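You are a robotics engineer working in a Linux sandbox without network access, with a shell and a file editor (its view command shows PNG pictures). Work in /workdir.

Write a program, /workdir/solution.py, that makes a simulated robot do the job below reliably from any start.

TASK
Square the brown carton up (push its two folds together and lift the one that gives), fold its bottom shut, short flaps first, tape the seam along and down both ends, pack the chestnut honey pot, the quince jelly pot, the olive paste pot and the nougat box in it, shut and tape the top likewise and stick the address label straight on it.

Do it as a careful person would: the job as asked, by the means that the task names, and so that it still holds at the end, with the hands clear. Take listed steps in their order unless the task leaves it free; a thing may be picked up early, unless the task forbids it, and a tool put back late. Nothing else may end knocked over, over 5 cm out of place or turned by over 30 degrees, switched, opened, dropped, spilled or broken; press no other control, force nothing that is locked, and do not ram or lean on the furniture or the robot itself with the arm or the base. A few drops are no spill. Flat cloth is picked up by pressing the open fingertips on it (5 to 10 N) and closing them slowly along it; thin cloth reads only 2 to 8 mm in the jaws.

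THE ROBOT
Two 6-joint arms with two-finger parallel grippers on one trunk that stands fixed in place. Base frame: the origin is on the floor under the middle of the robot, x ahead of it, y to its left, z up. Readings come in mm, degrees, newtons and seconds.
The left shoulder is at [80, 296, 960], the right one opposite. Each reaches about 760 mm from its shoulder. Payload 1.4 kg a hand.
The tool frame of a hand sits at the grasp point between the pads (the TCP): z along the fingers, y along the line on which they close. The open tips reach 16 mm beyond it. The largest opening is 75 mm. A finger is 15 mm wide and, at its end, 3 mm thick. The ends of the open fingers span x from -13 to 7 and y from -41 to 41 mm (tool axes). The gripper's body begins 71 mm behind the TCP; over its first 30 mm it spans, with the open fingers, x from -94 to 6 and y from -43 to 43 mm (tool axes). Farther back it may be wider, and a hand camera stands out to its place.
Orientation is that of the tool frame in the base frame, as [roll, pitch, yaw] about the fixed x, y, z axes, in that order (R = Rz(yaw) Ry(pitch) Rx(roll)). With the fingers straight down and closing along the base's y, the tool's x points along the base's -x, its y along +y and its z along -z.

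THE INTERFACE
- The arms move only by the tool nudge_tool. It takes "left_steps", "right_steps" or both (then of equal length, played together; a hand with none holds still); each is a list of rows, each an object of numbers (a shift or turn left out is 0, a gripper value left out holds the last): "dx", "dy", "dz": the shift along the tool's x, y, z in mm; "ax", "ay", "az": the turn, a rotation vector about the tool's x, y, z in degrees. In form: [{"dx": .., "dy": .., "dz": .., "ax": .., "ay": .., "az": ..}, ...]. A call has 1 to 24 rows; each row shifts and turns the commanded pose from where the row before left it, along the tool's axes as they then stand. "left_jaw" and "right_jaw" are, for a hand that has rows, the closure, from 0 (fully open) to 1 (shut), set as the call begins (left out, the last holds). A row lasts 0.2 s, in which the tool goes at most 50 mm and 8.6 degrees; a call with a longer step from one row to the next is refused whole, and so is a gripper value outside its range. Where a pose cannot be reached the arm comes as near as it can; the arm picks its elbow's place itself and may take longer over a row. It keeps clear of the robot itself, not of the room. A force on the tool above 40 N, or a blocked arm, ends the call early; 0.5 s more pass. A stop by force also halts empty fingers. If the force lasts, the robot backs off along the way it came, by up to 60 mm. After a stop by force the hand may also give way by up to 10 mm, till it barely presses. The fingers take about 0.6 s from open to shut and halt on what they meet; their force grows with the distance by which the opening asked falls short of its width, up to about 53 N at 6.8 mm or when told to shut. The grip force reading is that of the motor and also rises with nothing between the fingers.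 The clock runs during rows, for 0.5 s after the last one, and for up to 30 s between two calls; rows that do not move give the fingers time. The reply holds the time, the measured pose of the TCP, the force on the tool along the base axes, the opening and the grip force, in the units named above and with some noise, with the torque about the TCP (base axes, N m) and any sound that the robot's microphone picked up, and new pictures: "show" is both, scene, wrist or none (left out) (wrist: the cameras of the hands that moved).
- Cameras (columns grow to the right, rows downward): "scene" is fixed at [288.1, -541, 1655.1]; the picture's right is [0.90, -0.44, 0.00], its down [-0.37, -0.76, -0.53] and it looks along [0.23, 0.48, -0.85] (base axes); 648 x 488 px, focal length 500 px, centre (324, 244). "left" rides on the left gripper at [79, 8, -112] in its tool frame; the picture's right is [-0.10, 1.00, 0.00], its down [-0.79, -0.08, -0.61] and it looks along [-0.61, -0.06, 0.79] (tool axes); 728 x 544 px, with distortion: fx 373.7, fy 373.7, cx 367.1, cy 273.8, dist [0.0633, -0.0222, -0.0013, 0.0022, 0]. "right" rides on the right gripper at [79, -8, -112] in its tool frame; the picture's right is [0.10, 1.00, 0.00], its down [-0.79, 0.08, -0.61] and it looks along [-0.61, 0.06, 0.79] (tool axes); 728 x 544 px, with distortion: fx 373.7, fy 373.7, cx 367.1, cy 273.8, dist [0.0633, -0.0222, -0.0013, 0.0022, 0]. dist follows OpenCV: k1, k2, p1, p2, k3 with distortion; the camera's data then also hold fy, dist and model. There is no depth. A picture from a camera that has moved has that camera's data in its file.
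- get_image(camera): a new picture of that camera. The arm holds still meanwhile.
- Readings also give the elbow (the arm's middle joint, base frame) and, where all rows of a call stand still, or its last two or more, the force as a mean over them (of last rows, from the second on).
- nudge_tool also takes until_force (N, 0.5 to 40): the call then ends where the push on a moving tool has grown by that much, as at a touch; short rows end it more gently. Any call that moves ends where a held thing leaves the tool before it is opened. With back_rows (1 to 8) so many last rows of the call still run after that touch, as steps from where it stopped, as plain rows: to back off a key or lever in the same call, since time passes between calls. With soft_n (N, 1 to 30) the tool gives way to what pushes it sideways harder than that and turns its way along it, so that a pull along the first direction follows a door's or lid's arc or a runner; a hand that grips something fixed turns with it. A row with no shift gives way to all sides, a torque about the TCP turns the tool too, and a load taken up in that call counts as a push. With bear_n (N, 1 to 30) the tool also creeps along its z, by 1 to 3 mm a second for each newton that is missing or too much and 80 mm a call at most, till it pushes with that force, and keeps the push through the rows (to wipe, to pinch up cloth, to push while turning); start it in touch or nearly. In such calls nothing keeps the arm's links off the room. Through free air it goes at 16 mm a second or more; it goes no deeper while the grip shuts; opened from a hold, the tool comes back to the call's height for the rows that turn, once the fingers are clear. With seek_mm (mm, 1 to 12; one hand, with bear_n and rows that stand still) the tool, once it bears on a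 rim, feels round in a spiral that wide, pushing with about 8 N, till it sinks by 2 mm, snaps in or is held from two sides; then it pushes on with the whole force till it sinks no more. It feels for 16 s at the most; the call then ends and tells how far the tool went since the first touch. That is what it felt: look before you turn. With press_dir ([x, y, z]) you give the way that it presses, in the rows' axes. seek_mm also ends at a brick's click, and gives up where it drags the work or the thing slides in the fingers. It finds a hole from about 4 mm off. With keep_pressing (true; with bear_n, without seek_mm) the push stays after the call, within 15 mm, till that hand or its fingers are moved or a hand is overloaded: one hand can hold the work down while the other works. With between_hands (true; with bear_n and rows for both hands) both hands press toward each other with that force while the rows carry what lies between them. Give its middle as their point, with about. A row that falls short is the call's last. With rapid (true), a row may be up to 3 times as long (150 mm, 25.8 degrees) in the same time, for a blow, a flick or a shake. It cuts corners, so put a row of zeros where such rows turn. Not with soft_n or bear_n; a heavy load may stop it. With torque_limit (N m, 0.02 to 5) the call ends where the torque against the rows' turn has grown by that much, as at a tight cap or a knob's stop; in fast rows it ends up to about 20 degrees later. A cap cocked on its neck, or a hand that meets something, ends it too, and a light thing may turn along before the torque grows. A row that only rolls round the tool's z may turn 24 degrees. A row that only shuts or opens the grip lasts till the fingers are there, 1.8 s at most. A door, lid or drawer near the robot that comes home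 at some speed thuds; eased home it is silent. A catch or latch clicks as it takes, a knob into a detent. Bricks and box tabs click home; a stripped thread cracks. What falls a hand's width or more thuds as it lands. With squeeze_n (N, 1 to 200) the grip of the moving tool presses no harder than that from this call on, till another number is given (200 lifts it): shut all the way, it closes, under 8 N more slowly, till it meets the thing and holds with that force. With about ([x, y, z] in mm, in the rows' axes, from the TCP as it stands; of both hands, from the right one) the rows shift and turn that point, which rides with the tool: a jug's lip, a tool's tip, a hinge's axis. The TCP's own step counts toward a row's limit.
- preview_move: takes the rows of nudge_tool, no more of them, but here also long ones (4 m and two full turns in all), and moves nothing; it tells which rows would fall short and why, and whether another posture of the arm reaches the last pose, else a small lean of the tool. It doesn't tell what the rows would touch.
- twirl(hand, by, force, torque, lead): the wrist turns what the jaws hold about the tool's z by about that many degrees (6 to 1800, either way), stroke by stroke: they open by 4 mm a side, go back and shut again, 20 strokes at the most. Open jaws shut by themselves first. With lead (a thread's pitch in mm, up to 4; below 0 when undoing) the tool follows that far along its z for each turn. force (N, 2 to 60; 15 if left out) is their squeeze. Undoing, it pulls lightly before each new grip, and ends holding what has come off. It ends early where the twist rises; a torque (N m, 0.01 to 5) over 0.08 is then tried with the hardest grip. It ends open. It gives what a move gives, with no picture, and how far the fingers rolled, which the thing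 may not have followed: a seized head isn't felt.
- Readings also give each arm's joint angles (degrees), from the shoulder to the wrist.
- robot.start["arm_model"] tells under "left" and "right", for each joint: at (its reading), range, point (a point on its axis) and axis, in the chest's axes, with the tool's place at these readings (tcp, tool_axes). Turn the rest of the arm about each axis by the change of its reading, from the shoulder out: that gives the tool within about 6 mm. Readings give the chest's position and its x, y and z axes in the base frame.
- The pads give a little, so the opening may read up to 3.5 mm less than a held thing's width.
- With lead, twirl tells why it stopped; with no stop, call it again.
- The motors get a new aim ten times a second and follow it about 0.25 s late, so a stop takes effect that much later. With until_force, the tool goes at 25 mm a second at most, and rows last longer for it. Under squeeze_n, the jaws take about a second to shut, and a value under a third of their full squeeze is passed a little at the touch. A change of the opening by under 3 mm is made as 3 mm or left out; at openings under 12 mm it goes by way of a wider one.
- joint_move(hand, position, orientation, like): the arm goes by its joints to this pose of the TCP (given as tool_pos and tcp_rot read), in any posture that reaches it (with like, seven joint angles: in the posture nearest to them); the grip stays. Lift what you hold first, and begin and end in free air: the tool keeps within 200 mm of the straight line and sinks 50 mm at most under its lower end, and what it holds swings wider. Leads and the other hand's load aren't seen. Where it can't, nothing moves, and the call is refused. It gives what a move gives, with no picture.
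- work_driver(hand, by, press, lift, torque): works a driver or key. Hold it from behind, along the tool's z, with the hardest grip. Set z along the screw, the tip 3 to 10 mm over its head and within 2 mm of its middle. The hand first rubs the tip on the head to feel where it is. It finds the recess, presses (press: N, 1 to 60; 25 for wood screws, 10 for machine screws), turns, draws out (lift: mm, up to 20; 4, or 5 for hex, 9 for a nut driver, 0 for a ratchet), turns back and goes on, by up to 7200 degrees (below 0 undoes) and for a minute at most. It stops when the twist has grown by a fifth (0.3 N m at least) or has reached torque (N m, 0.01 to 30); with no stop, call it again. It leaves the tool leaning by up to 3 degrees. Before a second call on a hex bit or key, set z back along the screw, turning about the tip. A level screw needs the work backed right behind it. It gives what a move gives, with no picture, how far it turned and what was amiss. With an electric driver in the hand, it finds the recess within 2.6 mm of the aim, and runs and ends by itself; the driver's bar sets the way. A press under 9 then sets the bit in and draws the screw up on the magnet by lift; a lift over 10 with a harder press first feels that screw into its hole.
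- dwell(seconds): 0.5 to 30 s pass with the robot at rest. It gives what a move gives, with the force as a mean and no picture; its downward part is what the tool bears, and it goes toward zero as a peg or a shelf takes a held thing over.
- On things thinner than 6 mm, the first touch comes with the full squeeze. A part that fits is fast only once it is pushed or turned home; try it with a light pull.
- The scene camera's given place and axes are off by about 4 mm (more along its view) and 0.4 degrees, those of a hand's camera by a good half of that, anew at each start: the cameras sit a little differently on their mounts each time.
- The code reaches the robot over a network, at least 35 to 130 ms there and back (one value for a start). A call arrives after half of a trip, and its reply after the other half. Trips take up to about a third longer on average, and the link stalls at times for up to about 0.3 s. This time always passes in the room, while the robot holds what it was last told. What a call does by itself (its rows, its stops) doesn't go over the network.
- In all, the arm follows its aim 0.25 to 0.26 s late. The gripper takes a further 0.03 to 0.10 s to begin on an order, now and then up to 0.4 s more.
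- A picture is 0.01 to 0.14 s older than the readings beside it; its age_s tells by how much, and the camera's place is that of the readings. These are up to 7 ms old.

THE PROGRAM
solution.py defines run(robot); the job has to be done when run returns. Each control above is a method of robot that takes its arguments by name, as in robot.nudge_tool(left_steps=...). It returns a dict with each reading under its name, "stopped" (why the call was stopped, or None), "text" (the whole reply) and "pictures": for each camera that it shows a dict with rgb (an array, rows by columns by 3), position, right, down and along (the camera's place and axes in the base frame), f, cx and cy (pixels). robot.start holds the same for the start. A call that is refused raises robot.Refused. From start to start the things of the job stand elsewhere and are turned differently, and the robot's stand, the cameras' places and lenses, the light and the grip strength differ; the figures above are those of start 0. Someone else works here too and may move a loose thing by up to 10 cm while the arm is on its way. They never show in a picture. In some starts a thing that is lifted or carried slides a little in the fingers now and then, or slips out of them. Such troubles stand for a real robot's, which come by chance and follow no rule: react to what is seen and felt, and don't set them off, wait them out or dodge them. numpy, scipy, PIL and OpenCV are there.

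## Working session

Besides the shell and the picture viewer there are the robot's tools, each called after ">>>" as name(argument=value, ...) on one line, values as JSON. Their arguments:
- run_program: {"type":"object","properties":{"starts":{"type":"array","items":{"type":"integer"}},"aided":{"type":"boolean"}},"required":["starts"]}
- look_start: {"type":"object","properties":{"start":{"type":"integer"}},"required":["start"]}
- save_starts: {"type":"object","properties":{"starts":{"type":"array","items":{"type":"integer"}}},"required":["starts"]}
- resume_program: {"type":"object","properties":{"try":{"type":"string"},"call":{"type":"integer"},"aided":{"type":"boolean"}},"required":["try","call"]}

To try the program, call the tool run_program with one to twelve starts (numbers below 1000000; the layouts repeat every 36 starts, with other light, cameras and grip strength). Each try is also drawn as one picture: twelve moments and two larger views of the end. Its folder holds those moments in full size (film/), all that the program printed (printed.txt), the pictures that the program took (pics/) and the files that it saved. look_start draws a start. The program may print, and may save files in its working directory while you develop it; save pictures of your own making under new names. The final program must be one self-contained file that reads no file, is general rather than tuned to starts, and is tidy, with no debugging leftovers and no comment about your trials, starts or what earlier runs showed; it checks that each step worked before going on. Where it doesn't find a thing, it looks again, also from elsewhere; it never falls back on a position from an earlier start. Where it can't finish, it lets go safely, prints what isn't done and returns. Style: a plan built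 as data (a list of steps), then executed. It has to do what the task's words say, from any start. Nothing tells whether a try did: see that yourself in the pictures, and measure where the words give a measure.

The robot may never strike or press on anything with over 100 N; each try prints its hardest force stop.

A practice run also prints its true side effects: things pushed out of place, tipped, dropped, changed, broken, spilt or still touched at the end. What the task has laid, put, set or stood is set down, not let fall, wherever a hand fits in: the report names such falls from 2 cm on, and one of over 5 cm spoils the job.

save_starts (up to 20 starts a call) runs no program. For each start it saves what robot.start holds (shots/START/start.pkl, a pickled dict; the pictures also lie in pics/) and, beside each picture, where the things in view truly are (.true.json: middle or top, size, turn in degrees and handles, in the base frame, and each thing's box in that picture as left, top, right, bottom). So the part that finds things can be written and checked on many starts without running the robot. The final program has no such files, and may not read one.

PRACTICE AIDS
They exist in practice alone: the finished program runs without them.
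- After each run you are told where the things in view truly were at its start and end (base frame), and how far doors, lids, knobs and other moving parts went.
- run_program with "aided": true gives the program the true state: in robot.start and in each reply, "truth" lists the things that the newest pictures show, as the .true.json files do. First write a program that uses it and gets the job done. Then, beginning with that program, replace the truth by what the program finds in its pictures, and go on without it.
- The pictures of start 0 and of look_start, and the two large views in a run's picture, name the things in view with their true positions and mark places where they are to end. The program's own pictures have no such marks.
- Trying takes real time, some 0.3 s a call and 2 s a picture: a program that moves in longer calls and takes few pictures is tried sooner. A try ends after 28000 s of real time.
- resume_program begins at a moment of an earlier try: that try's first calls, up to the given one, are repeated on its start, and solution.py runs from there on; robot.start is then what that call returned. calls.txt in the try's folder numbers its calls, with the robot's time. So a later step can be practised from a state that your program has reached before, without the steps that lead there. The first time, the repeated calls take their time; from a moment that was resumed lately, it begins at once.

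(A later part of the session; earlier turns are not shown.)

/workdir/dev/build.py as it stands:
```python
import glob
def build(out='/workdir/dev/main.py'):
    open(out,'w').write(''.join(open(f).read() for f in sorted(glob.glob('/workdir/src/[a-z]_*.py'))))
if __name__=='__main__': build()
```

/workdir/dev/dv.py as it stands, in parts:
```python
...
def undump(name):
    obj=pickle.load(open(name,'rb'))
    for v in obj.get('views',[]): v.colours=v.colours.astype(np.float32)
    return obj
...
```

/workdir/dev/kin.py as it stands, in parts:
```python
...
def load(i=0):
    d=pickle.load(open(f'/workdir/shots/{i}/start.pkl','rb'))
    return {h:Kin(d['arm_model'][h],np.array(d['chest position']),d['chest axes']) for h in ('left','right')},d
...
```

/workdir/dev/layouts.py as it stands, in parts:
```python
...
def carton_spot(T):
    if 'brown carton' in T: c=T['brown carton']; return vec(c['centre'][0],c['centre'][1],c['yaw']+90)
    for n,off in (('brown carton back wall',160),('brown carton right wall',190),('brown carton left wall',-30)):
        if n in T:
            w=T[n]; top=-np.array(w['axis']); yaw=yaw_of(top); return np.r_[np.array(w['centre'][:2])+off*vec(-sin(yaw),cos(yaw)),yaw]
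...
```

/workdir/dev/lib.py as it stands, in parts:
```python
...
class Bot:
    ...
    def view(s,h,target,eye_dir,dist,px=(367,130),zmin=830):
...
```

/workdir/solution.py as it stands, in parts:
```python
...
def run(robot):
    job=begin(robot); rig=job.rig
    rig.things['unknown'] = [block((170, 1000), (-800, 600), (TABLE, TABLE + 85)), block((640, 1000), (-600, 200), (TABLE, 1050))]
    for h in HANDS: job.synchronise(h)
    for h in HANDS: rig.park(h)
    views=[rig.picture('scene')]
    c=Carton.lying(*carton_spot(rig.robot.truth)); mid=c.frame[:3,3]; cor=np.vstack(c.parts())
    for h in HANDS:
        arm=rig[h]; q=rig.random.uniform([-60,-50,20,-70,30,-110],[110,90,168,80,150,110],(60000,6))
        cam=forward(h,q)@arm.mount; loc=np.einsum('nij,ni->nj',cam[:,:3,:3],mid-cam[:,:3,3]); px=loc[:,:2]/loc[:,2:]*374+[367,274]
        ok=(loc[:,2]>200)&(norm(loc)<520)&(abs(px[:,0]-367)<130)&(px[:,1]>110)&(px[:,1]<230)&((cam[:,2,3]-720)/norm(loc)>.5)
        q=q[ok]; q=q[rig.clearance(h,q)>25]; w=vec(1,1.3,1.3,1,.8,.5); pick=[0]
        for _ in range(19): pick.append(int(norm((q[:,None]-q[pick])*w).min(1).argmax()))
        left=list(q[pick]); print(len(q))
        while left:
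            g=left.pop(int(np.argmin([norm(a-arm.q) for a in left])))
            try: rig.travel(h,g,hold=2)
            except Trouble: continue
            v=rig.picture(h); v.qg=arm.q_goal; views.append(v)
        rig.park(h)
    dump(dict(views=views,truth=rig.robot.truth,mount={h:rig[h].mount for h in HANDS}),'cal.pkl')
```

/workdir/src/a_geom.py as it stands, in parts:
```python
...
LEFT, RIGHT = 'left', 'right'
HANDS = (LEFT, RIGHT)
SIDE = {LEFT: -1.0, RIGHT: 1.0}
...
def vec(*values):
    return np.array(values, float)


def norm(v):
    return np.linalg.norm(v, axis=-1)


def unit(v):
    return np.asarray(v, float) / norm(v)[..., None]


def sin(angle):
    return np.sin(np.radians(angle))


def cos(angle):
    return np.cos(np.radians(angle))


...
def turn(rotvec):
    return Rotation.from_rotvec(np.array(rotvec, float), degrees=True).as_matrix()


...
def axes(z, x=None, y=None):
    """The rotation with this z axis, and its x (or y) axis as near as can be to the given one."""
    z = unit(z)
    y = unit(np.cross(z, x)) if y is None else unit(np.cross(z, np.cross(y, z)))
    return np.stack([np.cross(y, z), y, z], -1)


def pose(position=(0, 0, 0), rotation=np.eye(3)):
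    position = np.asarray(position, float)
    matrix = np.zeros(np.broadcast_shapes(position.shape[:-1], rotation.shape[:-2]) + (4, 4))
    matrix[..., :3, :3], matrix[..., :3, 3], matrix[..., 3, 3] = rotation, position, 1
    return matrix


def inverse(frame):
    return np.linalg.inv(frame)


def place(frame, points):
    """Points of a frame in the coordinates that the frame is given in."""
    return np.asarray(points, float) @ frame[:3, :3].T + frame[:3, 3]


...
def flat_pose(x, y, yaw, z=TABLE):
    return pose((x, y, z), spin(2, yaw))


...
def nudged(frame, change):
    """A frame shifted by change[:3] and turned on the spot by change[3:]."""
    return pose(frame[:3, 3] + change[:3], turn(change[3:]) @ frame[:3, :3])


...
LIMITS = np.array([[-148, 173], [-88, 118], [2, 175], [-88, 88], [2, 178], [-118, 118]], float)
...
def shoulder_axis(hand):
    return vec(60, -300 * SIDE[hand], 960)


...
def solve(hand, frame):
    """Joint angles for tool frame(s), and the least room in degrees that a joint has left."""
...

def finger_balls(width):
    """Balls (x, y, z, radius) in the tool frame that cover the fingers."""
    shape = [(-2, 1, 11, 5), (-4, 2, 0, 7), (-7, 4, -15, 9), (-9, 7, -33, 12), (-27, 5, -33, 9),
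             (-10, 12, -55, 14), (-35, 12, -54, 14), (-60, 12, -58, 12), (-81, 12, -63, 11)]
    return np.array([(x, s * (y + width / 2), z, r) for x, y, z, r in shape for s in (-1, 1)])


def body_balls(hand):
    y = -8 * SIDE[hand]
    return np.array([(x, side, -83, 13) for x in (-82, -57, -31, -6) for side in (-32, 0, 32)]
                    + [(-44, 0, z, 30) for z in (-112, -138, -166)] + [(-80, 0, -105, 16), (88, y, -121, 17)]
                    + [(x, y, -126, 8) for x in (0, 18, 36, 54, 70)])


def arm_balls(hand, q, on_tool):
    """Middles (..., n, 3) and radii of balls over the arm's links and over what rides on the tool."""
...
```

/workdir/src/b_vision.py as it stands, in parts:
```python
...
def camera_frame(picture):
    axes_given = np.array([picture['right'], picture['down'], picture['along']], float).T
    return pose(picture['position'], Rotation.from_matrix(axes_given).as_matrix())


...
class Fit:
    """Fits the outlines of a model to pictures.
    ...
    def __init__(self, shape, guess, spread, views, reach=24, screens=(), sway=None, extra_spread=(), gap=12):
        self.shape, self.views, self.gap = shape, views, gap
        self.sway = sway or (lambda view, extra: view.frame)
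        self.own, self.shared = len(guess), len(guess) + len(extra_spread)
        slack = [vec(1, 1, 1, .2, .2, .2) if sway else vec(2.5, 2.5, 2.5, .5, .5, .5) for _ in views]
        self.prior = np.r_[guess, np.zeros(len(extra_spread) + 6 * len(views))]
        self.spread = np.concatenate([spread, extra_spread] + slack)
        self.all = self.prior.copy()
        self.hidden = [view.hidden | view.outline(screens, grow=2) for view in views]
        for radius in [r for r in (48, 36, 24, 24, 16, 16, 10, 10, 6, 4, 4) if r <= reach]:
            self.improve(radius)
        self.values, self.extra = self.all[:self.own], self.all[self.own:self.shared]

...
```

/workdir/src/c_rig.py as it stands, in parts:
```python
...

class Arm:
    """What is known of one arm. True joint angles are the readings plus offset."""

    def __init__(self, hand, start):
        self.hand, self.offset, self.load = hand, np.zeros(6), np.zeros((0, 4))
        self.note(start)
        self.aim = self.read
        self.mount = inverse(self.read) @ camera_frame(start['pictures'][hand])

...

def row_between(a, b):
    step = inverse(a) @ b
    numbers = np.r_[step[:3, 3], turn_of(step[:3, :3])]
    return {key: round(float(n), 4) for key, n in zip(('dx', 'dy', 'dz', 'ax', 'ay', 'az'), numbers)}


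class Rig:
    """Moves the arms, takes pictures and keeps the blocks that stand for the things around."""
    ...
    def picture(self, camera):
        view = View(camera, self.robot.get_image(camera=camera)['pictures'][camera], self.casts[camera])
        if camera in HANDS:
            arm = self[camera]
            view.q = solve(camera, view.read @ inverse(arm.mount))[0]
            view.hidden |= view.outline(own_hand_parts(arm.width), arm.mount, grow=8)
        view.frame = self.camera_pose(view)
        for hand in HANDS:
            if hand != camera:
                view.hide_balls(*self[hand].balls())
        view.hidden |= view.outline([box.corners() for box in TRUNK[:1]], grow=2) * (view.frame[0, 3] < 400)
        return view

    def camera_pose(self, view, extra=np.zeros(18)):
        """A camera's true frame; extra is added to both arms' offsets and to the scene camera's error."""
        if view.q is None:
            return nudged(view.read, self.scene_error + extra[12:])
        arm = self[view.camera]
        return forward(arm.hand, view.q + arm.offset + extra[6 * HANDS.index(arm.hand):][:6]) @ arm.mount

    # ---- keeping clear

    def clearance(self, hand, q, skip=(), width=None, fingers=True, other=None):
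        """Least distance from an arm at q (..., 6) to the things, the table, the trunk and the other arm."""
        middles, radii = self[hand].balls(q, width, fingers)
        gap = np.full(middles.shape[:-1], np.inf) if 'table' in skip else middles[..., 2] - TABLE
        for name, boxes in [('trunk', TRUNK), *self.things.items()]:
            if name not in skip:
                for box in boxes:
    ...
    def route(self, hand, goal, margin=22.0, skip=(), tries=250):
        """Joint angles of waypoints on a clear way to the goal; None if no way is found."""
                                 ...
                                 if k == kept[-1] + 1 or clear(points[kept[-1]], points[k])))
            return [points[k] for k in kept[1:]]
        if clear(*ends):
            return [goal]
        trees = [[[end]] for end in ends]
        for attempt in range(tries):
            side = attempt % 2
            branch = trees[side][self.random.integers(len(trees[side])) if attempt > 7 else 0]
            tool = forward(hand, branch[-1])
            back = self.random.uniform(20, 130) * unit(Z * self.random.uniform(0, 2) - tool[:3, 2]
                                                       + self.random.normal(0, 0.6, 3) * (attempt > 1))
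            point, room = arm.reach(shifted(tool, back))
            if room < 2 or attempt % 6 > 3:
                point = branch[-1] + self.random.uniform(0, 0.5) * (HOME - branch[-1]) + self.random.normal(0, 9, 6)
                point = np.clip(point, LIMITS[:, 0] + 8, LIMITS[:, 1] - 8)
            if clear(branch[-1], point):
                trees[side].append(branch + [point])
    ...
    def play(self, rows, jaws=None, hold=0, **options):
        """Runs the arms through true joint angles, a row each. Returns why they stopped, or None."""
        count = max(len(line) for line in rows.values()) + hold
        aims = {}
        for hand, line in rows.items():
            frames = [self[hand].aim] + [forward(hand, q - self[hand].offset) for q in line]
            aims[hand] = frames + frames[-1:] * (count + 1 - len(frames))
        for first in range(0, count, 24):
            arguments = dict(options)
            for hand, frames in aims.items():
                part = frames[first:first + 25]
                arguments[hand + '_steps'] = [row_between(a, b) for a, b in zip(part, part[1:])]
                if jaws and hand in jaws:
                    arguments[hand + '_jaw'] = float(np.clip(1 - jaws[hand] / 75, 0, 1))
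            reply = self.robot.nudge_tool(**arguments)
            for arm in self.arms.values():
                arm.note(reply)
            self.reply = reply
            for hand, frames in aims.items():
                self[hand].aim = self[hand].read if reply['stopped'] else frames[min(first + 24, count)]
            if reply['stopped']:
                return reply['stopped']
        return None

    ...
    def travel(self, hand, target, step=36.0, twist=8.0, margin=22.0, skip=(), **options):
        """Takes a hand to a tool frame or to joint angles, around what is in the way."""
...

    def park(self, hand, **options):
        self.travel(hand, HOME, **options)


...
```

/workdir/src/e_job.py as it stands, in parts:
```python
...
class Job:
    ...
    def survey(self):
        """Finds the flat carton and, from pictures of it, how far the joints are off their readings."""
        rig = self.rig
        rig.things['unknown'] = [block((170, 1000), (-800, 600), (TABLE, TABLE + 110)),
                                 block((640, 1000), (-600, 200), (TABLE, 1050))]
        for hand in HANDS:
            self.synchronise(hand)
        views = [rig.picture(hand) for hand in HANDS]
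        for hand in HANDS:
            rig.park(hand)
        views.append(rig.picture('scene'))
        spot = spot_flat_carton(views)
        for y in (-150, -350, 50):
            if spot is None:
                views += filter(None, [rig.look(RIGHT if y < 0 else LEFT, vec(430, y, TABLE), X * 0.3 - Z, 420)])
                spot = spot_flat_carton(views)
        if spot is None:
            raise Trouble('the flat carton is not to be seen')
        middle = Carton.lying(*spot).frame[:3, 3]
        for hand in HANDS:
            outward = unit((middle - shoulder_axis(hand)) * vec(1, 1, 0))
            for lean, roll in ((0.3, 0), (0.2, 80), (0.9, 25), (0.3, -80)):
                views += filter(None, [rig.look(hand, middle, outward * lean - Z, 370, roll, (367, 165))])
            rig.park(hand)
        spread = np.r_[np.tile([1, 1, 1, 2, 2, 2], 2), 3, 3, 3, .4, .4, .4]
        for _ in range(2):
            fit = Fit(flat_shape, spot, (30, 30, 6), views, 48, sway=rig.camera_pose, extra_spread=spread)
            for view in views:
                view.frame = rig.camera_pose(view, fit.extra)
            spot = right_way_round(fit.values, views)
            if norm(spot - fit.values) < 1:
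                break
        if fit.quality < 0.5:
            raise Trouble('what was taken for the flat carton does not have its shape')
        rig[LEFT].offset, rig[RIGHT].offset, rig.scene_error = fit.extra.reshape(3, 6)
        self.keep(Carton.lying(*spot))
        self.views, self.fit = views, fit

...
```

```bash
cd /workdir && python3 - <<'E'
s=open('src/a_geom.py').read()
s=s.replace('''def finger_balls(width):''','''def sag(q):
    """How far play and give let the links hang below what the motors read."""
    forearm, wrist = q[..., 1] + q[..., 2] - 90, q[..., 1:4].sum(-1) - 180
    fourth = -sin(wrist) * (1.03 + 0.6 * sin(q[..., 4]))
    third = fourth + 5.04 * cos(forearm) + 1.5 * sin(forearm)
    torques = np.stack([0 * third, third + 8.29 * sin(q[..., 1]), third, fourth, 0.6 * cos(wrist) * cos(q[..., 4]),
                        0 * third], -1)
    return torques * vec(0, .04, .04, .15, .42, 0) + np.tanh(torques / vec(1, 1, 1, .3, .3, 1)) * vec(0, .27, .1, .18, .15, 0)


def finger_balls(width):''')
open('src/a_geom.py','w').write(s)

s=open('src/c_rig.py').read()
a=s.index('class Arm:'); b=s.index('def row_between')
s=s[:a]+'''ARM_SPREAD = vec(.7, .7, .7, 2, 2, 2.5, 8, 5, 4, .3, .3, 2.5, 2, 3.5, .25, .25, .25)
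SCENE_SPREAD = vec(3, 3, 4, .3, .3, .3)


class Arm:
    """What is known of one arm. Its errors: joint zeros, shift and tilt of its base, shift and turn of its camera."""

    def __init__(self, hand, start):
        self.hand, self.load = hand, np.zeros((0, 4))
        self.note(start)
        self.aim = self.read
        self.given_mount = inverse(self.read) @ camera_frame(start['pictures'][hand])
        self.calibrate(np.zeros(len(ARM_SPREAD)))

    def unpack(self, errors):
        shoulder = shoulder_axis(self.hand)
        base = pose(shoulder + errors[6:9], turn([errors[9], errors[10] - 0.85, 0])) @ pose(-shoulder)
        return errors[:6], base, nudged(self.given_mount, errors[11:])

    def calibrate(self, errors):
        self.errors = errors
        self.offset, self.base, self.mount = self.unpack(errors)

    def note(self, reply):
        rotation = Rotation.from_euler('xyz', reply[self.hand + '_tcp_rot'], degrees=True).as_matrix()
        self.read = pose(reply[self.hand + '_tool_pos'], rotation)
        self.width, self.force = reply[self.hand + '_width'], np.array(reply[self.hand + '_wrist_force'])

    def angles(self, read):
        """True joint angles at a tool frame as the robot reads it."""
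        q = solve(self.hand, read)[0] + self.offset
        return q + sag(q)

    def reading(self, q):
        return forward(self.hand, q - sag(q - sag(q)) - self.offset)

    def forward(self, q):
        return self.base @ forward(self.hand, q)

    def camera(self, q_read, errors):
        offset, base, mount = self.unpack(errors)
        return base @ forward(self.hand, q_read + offset + sag(q_read + offset)) @ mount

    @property
    def q(self):
        return self.angles(self.read)

    @property
    def q_goal(self):
        return self.angles(self.aim)

    @property
    def tool(self):
        return self.forward(self.q)

    @property
    def goal(self):
        return self.forward(self.q_goal)

    @property
    def lag(self):
        return self.goal[:3, 3] - self.tool[:3, 3]

    def balls(self, q=None, width=None, fingers=True):
        riding = [body_balls(self.hand), self.load] + [finger_balls(self.width if width is None else width)] * fingers
        middles, radii = arm_balls(self.hand, self.q if q is None else q, np.vstack(riding))
        return place(self.base, middles), radii

    def reach(self, frames):
        """True joint angles for tool frames, and the room that the joints have left."""
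        q, room = solve(self.hand, inverse(self.base) @ frames)
        return q, np.minimum(room, np.minimum(q - self.offset - LIMITS[:, 0], LIMITS[:, 1] - q + self.offset).min(-1))


'''+s[b:]
s=s.replace("view.q = solve(camera, view.read @ inverse(arm.mount))[0]","view.q = solve(camera, view.read @ inverse(arm.given_mount))[0]")
a=s.index('    def camera_pose'); b=s.index('    # ---- keeping clear')
s=s[:a]+'''    def camera_pose(self, view, errors=None):
        """A camera's true frame, given the errors of the left arm, the right arm and the scene camera."""
        errors = np.r_[self[LEFT].errors, self[RIGHT].errors, self.scene_error] if errors is None else errors
        if view.q is None:
            return nudged(view.read, errors[-6:])
        return self[view.camera].camera(view.q, errors[:-6].reshape(2, -1)[HANDS.index(view.camera)])

'''+s[b:]
s=s.replace("            tool = forward(hand, branch[-1])","            tool = arm.forward(branch[-1])")
s=s.replace("[forward(hand, q - self[hand].offset) for q in line]","[self[hand].reading(q) for q in line]")
s=s.replace('''    def park(self, hand''','''    def tour(self, hand, target, count):
        """Pictures of the target from postures that differ as much as can be."""
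        arm, views = self[hand], []
        q = self.random.uniform([-60, -30, 20, -70, 35, -110], [100, 90, 165, 80, 145, 110], (120000, 6))
        camera = arm.forward(q) @ arm.mount
        seen = np.einsum('nij,ni->nj', camera[:, :3, :3], target - camera[:, :3, 3])
        across, down = (seen[:, :2] / np.maximum(seen[:, 2:], 1)).T
        steep = camera[:, 2, 3] - target[2] > 0.6 * norm(seen)
        q = q[steep & (seen[:, 2] > 220) & (norm(seen) < 520) & (np.abs(across) < 0.3) & (np.abs(down + 0.27) < 0.15)]
        q = q[self.clearance(hand, q) > 28]
        picked = list(q[:1])
        while 0 < len(picked) < min(count, len(q)):
            picked.append(q[norm((q[:, None] - picked) * vec(1, 1.3, 1.3, 1, .8, .5)).min(1).argmax()])
        while picked:
            goal = picked.pop(int(norm(picked - arm.q).argmin()))
            if self.route(hand, goal, tries=60) is not None:
                self.travel(hand, goal, hold=2)
                views.append(self.picture(hand))
        return views

    def park(self, hand''')
open('src/c_rig.py','w').write(s)

s=open('src/e_job.py').read()
a=s.index("            outward = unit("); b=s.index("            rig.park(hand)\n        spread")
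s=s[:a]+"            views += rig.tour(hand, middle, 8)\n"+s[b:]
s=s.replace("spread = np.r_[np.tile([1, 1, 1, 2, 2, 2], 2), 3, 3, 3, .4, .4, .4]","spread = np.r_[ARM_SPREAD, ARM_SPREAD, SCENE_SPREAD]")
s=s.replace("        rig[LEFT].offset, rig[RIGHT].offset, rig.scene_error = fit.extra.reshape(3, 6)\n","""        for hand, errors in zip(HANDS, fit.extra[:-6].reshape(2, -1)):
            rig[hand].calibrate(errors)
        rig.scene_error = fit.extra[-6:]
""")
s=s.replace("TABLE + 110","TABLE + 85")
open('src/e_job.py','w').write(s)
s=open('src/b_vision.py').read()
s=s.replace("slack = [vec(1, 1, 1, .2, .2, .2) if sway","slack = [vec(.8, .8, .8, .12, .12, .12) if sway")
open('src/b_vision.py','w').write(s)
E
python3 dev/build.py && cat > dev/cal6.py <<'E'
from dv import *
from layouts import carton_spot
class R: pass
for s in (5,21,3):
    d=undump(f'/workdir/runs/020_start{s}/cal.pkl'); r=R(); r.start=pickle.load(open(f'/workdir/shots/{s}/start.pkl','rb')); rig=Rig(r)
    spot=carton_spot(d['truth']); V=d['views']; spread=np.r_[ARM_SPREAD,ARM_SPREAD,SCENE_SPREAD]; res=[]
    def pick(h,n,first):
        W=[v for v in V if v.camera==h]; q=np.array([v.q for v in W]); p=[first]
        while len(p)<n: p.append(int(norm((q[:,None]-q[p])*vec(1,1.3,1.3,1,.8,.5)).min(1).argmax()))
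        return [W[k] for k in p]
    for n,first in ((20,0),(8,0),(8,7)):
        t=time.time(); f=Fit(flat_shape,spot+vec(8,-8,2),(30,30,6),V[:1]+pick(LEFT,n,first)+pick(RIGHT,n,first),48,sway=rig.camera_pose,extra_spread=spread)
        C=flat_pose(*f.values); out=[]
        for k,h in enumerate(HANDS):
            a=rig[h]; T=[pose((x,y,750),axes(-Z+t*X+l*Y,-X)) for x,y,t,l in ((280,-220,.3,0),(400,-100,0,.6*SIDE[h]),(480,-250,.5,0),(350,50,.3,0))]
            q=solve(h,np.array(T))[0]; off,base,m=a.unpack(f.extra[17*k:][:17]); out.append((inverse(C)@base@forward(h,q+off+sag(q+off)))[:,:3,3])
        res.append(np.array(out)); print(s,n,f.values-spot,round(f.quality,2),round(time.time()-t),'dev',np.abs(res[-1]-res[0]).max(1).ravel())
    print(f.extra[:17],f.extra[17:34])
E
cd dev && python3 cal6.py
```

```text
5 20 [-4.5 -1.1 -0.8] 0.97 5 dev [0. 0. 0. 0. 0. 0.]
5 8 [-4.3 -1.9 -0.7] 0.98 2 dev [0.3 2.  1.9 1.3 0.5 0.5]
5 8 [-4.1 -1.4 -0.7] 0.97 2 dev [0.2 1.5 1.3 0.7 0.4 1. ]
[ 0.8  0.1  0.  -1.5  2.4 -0.1 -6.2 -2.6  1.5 -0.3  0.2  0.9  2.1  1.3 -0.1 -0.1 -0.1] [-0.  -0.4  1.   3.1 -0.2  3.5 12.5 -2.8 -4.5 -0.2 -0.1 -3.4  0.7  0.1 -0.1 -0.   0. ]
21 20 [-2.   0.1 -0.4] 0.98 4 dev [0. 0. 0. 0. 0. 0.]
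21 8 [-1.8  0.1 -0.5] 0.98 2 dev [0.8 1.3 0.6 0.7 0.9 1.1]
21 8 [-1.8  0.3 -0.5] 0.99 2 dev [0.3 0.8 0.9 1.1 0.7 0.6]
[ 0.3 -0.1 -0.1 -1.4 -0.2 -1.5 -4.2 -1.6 -2.2  0.   0.2  0.3 -0.7 -3.7  0.1 -0.1  0. ] [ 0.3 -0.2  0.3  0.6  1.2  0.7  1.6  2.6 -1.  -0.  -0.1 -2.7 -1.4  7.  -0.1 -0.2  0.1]
3 20 [-4.1  1.4 -0. ] 0.97 4 dev [0. 0. 0. 0. 0. 0.]
3 8 [-4.2  1.5 -0. ] 0.96 2 dev [0.2 0.2 0.4 0.7 0.2 0.4]
3 8 [-4.3  1.   0.1] 0.96 2 dev [0.5 0.3 0.5 1.1 0.9 0.8]
[-0.  -0.   0.5 -0.7  0.2  0.3 -3.   0.2 -1.  -0.  -0.2 -0.3 -0.5  1.1  0.1 -0.   0. ] [-0.4  0.3 -0.1  1.2 -1.   4.1  2.4 -2.2 -0.9  0.2 -0.  -0.5 -0.1  1.5 -0.2 -0.   0. ]
```

```bash
cd /workdir; ls; ls src dev; wc -l src/*; cat solution.py
```

```text
dev
pics
runs
shots
solution.py
src
start0
v
dev:
__pycache__
build.py
cal.pkl
cal1.py
cal2.py
cal3.py
cal4.py
cal5.py
cal6.py
cam.py
crop.py
dv.py
fit.py
hand.py
kin.py
layouts.py
lib.py
main.py
montage.py
t1.py
t10.py
t11.py
t2.py
t3.py
t4.py
t5.py
t6.py
t7.py
t8.py
t9.py
x1.py

src:
a_geom.py
b_vision.py
c_rig.py
d_carton.py
e_job.py
  236 src/a_geom.py
  207 src/b_vision.py
  314 src/c_rig.py
  105 src/d_carton.py
   60 src/e_job.py
  922 total
import sys; sys.path.insert(0,'/workdir/dev')
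from dv import *
from layouts import carton_spot
def run(robot):
    job=begin(robot); rig=job.rig
    rig.things['unknown'] = [block((170, 1000), (-800, 600), (TABLE, TABLE + 85)), block((640, 1000), (-600, 200), (TABLE, 1050))]
    for h in HANDS: job.synchronise(h)
    for h in HANDS: rig.park(h)
    views=[rig.picture('scene')]
    c=Carton.lying(*carton_spot(rig.robot.truth)); mid=c.frame[:3,3]; cor=np.vstack(c.parts())
    for h in HANDS:
        arm=rig[h]; q=rig.random.uniform([-60,-50,20,-70,30,-110],[110,90,168,80,150,110],(60000,6))
        cam=forward(h,q)@arm.mount; loc=np.einsum('nij,ni->nj',cam[:,:3,:3],mid-cam[:,:3,3]); px=loc[:,:2]/loc[:,2:]*374+[367,274]
        ok=(loc[:,2]>200)&(norm(loc)<520)&(abs(px[:,0]-367)<130)&(px[:,1]>110)&(px[:,1]<230)&((cam[:,2,3]-720)/norm(loc)>.5)
        q=q[ok]; q=q[rig.clearance(h,q)>25]; w=vec(1,1.3,1.3,1,.8,.5); pick=[0]
        for _ in range(19): pick.append(int(norm((q[:,None]-q[pick])*w).min(1).argmax()))
        left=list(q[pick]); print(len(q))
        while left:
            g=left.pop(int(np.argmin([norm(a-arm.q) for a in left])))
            try: rig.travel(h,g,hold=2)
            except Trouble: continue
            v=rig.picture(h); v.qg=arm.q_goal; views.append(v)
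        rig.park(h)
    dump(dict(views=views,truth=rig.robot.truth,mount={h:rig[h].mount for h in HANDS}),'cal.pkl')
```

```bash
cd /workdir; cat src/a_geom.py
```

```text
"""Square up, shut, tape, pack and label a carton with two arms. Lengths in mm, angles in degrees."""
import cv2
import numpy as np
from scipy.ndimage import map_coordinates
from scipy.optimize import least_squares
from scipy.spatial.transform import Rotation

LEFT, RIGHT = 'left', 'right'
HANDS = (LEFT, RIGHT)
SIDE = {LEFT: -1.0, RIGHT: 1.0}
X, Y, Z = np.eye(3)
DOWN = np.diag([-1.0, 1.0, -1.0])
TABLE = 720.0


class Trouble(Exception):
    """A step could not be done."""


# ---------------------------------------------------------------- geometry

def vec(*values):
    return np.array(values, float)


def norm(v):
    return np.linalg.norm(v, axis=-1)


def unit(v):
    return np.asarray(v, float) / norm(v)[..., None]


def sin(angle):
    return np.sin(np.radians(angle))


def cos(angle):
    return np.cos(np.radians(angle))


def atan2(y, x):
    return np.degrees(np.arctan2(y, x))


def wrap(angle, period=360.0):
    return (angle + period / 2) % period - period / 2


def turn(rotvec):
    return Rotation.from_rotvec(np.array(rotvec, float), degrees=True).as_matrix()


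def turn_of(matrix):
    return Rotation.from_matrix(matrix).as_rotvec(degrees=True)


def spin(axis, angle):
    """Rotation(s) about the x, y or z axis (0, 1, 2)."""
    i, j = (axis + 1) % 3, (axis + 2) % 3
    matrix = np.zeros(np.shape(angle) + (3, 3))
    matrix[..., axis, axis] = 1
    matrix[..., i, i] = matrix[..., j, j] = cos(angle)
    matrix[..., j, i] = sin(angle)
    matrix[..., i, j] = -sin(angle)
    return matrix


def axes(z, x=None, y=None):
    """The rotation with this z axis, and its x (or y) axis as near as can be to the given one."""
    z = unit(z)
    y = unit(np.cross(z, x)) if y is None else unit(np.cross(z, np.cross(y, z)))
    return np.stack([np.cross(y, z), y, z], -1)


def pose(position=(0, 0, 0), rotation=np.eye(3)):
    position = np.asarray(position, float)
    matrix = np.zeros(np.broadcast_shapes(position.shape[:-1], rotation.shape[:-2]) + (4, 4))
    matrix[..., :3, :3], matrix[..., :3, 3], matrix[..., 3, 3] = rotation, position, 1
    return matrix


def inverse(frame):
    return np.linalg.inv(frame)


def place(frame, points):
    """Points of a frame in the coordinates that the frame is given in."""
    return np.asarray(points, float) @ frame[:3, :3].T + frame[:3, 3]


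def shifted(frame, by):
    return pose(by) @ frame


def turned(frame, rotvec, about):
    return pose(about) @ pose(rotation=turn(rotvec)) @ pose(-np.asarray(about, float)) @ frame


def flat_pose(x, y, yaw, z=TABLE):
    return pose((x, y, z), spin(2, yaw))


def yaw_of(direction):
    return atan2(direction[1], direction[0])


def nudged(frame, change):
    """A frame shifted by change[:3] and turned on the spot by change[3:]."""
    return pose(frame[:3, 3] + change[:3], turn(change[3:]) @ frame[:3, :3])


def change_between(a, b):
    return np.r_[b[:3, 3] - a[:3, 3], turn_of(b[:3, :3] @ a[:3, :3].T)]


def between(a, b, step=12.0, twist=4.0):
    """Poses along the straight way from a (left out) to b."""
    change = change_between(a, b)
    count = max(1, int(np.ceil(max(norm(change[:3]) / step, norm(change[3:]) / twist) - 1e-6)))
    return [nudged(a, change * k / count) for k in range(1, count + 1)]


CORNERS = np.array([[a, b, c] for a in (-1, 1) for b in (-1, 1) for c in (-1, 1)], float)
EDGES = np.array([(i, j) for i in range(8) for j in range(i) if i ^ j in (1, 2, 4)])


class Box:
    """A block, given by the frame at its middle and its size."""

    def __init__(self, frame, size):
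        self.frame, self.half = frame, np.asarray(size, float) / 2

    def moved(self, frame):
        return Box(frame @ self.frame, 2 * self.half)

    def corners(self):
        return place(self.frame, CORNERS * self.half)

    def distance(self, points):
        out = np.abs((points - self.frame[:3, 3]) @ self.frame[:3, :3]) - self.half
        return norm(np.maximum(out, 0)) + np.minimum(out.max(-1), 0)


def block(x, y, z, frame=np.eye(4)):
    """The block that spans these ranges in a frame."""
    spans = np.array([x, y, z], float)
    return Box(frame @ pose(spans.mean(1)), np.abs(spans[:, 1] - spans[:, 0]))


# ---------------------------------------------------------------- the arms

LIMITS = np.array([[-148, 173], [-88, 118], [2, 175], [-88, 88], [2, 178], [-118, 118]], float)
UPPER_ARM, FOREARM, WRIST_DROP = 264.0, vec(245, 0, 60), 74.0
WRIST_TO_TOOL = vec(44, 0, 166.4)
TIP = vec(-1, 0, 15)
TRUNK = [block((-80, 160), (-432, 432), (818, 873)), block((-90, 0), (-45, 45), (0, 1700))]


def shoulder_axis(hand):
    return vec(60, -300 * SIDE[hand], 960)


def chain(hand, q):
    """Tool frame, and the places along the arm from the shoulder to the wrist's motor."""
    q, side = np.asarray(q, float), SIDE[hand]
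    base = spin(2, side * q[..., 0])
    shoulder = shoulder_axis(hand) + base @ (20 * X)
    elbow = shoulder + base @ spin(1, q[..., 1]) @ (UPPER_ARM * Z)
    forearm = base @ spin(1, q[..., 1] + q[..., 2] - 90)
    knee, joint = elbow + forearm @ (FOREARM * Z), elbow + forearm @ FOREARM
    wrist = base @ spin(1, q[..., 1] + q[..., 2] + q[..., 3] - 180)
    middle = joint - wrist @ (WRIST_DROP * Z)
    tool = wrist @ spin(0, side * (90 - q[..., 4])) @ DOWN @ spin(2, side * q[..., 5])
    motor = middle + wrist @ (58 * X)
    return pose(middle + tool @ WRIST_TO_TOOL, tool), (shoulder, elbow, knee, joint, middle, motor)


def forward(hand, q):
    return chain(hand, q)[0]


def solve(hand, frame):
    """Joint angles for tool frame(s), and the least room in degrees that a joint has left."""
    side, tool = SIDE[hand], frame[..., :3, :3]
    middle = frame[..., :3, 3] - tool @ WRIST_TO_TOOL - shoulder_axis(hand)
    heading = atan2(middle[..., 1], middle[..., 0])
    local = spin(2, -heading) @ tool
    lean = -np.degrees(np.arcsin(np.clip(local[..., 1, 2], -1, 1)))
    pitch = wrap(atan2(local[..., 0, 2], local[..., 2, 2]) - 135) + 135
    rest = DOWN @ spin(0, lean) @ spin(1, 180 - pitch) @ local
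    ahead = norm(middle[..., :2]) - 20 - WRIST_DROP * sin(pitch)
    up = middle[..., 2] - WRIST_DROP * cos(pitch)
    span, fore = np.hypot(ahead, up), norm(FOREARM)
    bend = (span ** 2 - UPPER_ARM ** 2 - fore ** 2) / (2 * UPPER_ARM * fore)
    elbow = np.degrees(np.arccos(np.clip(bend, -1, 1)))
    upper = atan2(ahead, up) - atan2(fore * sin(elbow), UPPER_ARM + fore * cos(elbow))
    elbow = elbow + atan2(FOREARM[2], FOREARM[0])
    q = np.stack([side * heading, upper, elbow, pitch - upper - elbow, 90 + side * lean,
                  side * atan2(rest[..., 1, 0], rest[..., 0, 0])], -1)
    room = np.minimum(q - LIMITS[:, 0], LIMITS[:, 1] - q).min(-1)
    return q, np.minimum(room, (0.975 - bend) * 200)


def sag(q):
    """How far play and give let the links hang below what the motors read."""
    forearm, wrist = q[..., 1] + q[..., 2] - 90, q[..., 1:4].sum(-1) - 180
    fourth = -sin(wrist) * (1.03 + 0.6 * sin(q[..., 4]))
    third = fourth + 5.04 * cos(forearm) + 1.5 * sin(forearm)
    torques = np.stack([0 * third, third + 8.29 * sin(q[..., 1]), third, fourth, 0.6 * cos(wrist) * cos(q[..., 4]),
                        0 * third], -1)
    return torques * vec(0, .04, .04, .15, .42, 0) + np.tanh(torques / vec(1, 1, 1, .3, .3, 1)) * vec(0, .27, .1, .18, .15, 0)


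def finger_balls(width):
    """Balls (x, y, z, radius) in the tool frame that cover the fingers."""
    shape = [(-2, 1, 11, 5), (-4, 2, 0, 7), (-7, 4, -15, 9), (-9, 7, -33, 12), (-27, 5, -33, 9),
             (-10, 12, -55, 14), (-35, 12, -54, 14), (-60, 12, -58, 12), (-81, 12, -63, 11)]
    return np.array([(x, s * (y + width / 2), z, r) for x, y, z, r in shape for s in (-1, 1)])


def body_balls(hand):
    y = -8 * SIDE[hand]
    return np.array([(x, side, -83, 13) for x in (-82, -57, -31, -6) for side in (-32, 0, 32)]
                    + [(-44, 0, z, 30) for z in (-112, -138, -166)] + [(-80, 0, -105, 16), (88, y, -121, 17)]
                    + [(x, y, -126, 8) for x in (0, 18, 36, 54, 70)])


def arm_balls(hand, q, on_tool):
    """Middles (..., n, 3) and radii of balls over the arm's links and over what rides on the tool."""
    tool, (shoulder, elbow, knee, joint, middle, motor) = chain(hand, q)
    links = ([shoulder + (elbow - shoulder) * k for k in (0.5, 0.75, 1)]
             + [knee + (joint - knee) * k for k in (0.15, 0.4, 0.6, 0.8, 1)] + [(joint + middle) / 2, motor])
    riding = on_tool[:, :3] @ np.swapaxes(tool[..., :3, :3], -1, -2) + tool[..., None, :3, 3]
    radii = np.r_[[38, 38, 48, 44, 36, 36, 36, 40, 34, 33], on_tool[:, 3]]
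    return np.concatenate([np.stack(links, -2), riding], -2), radii
```

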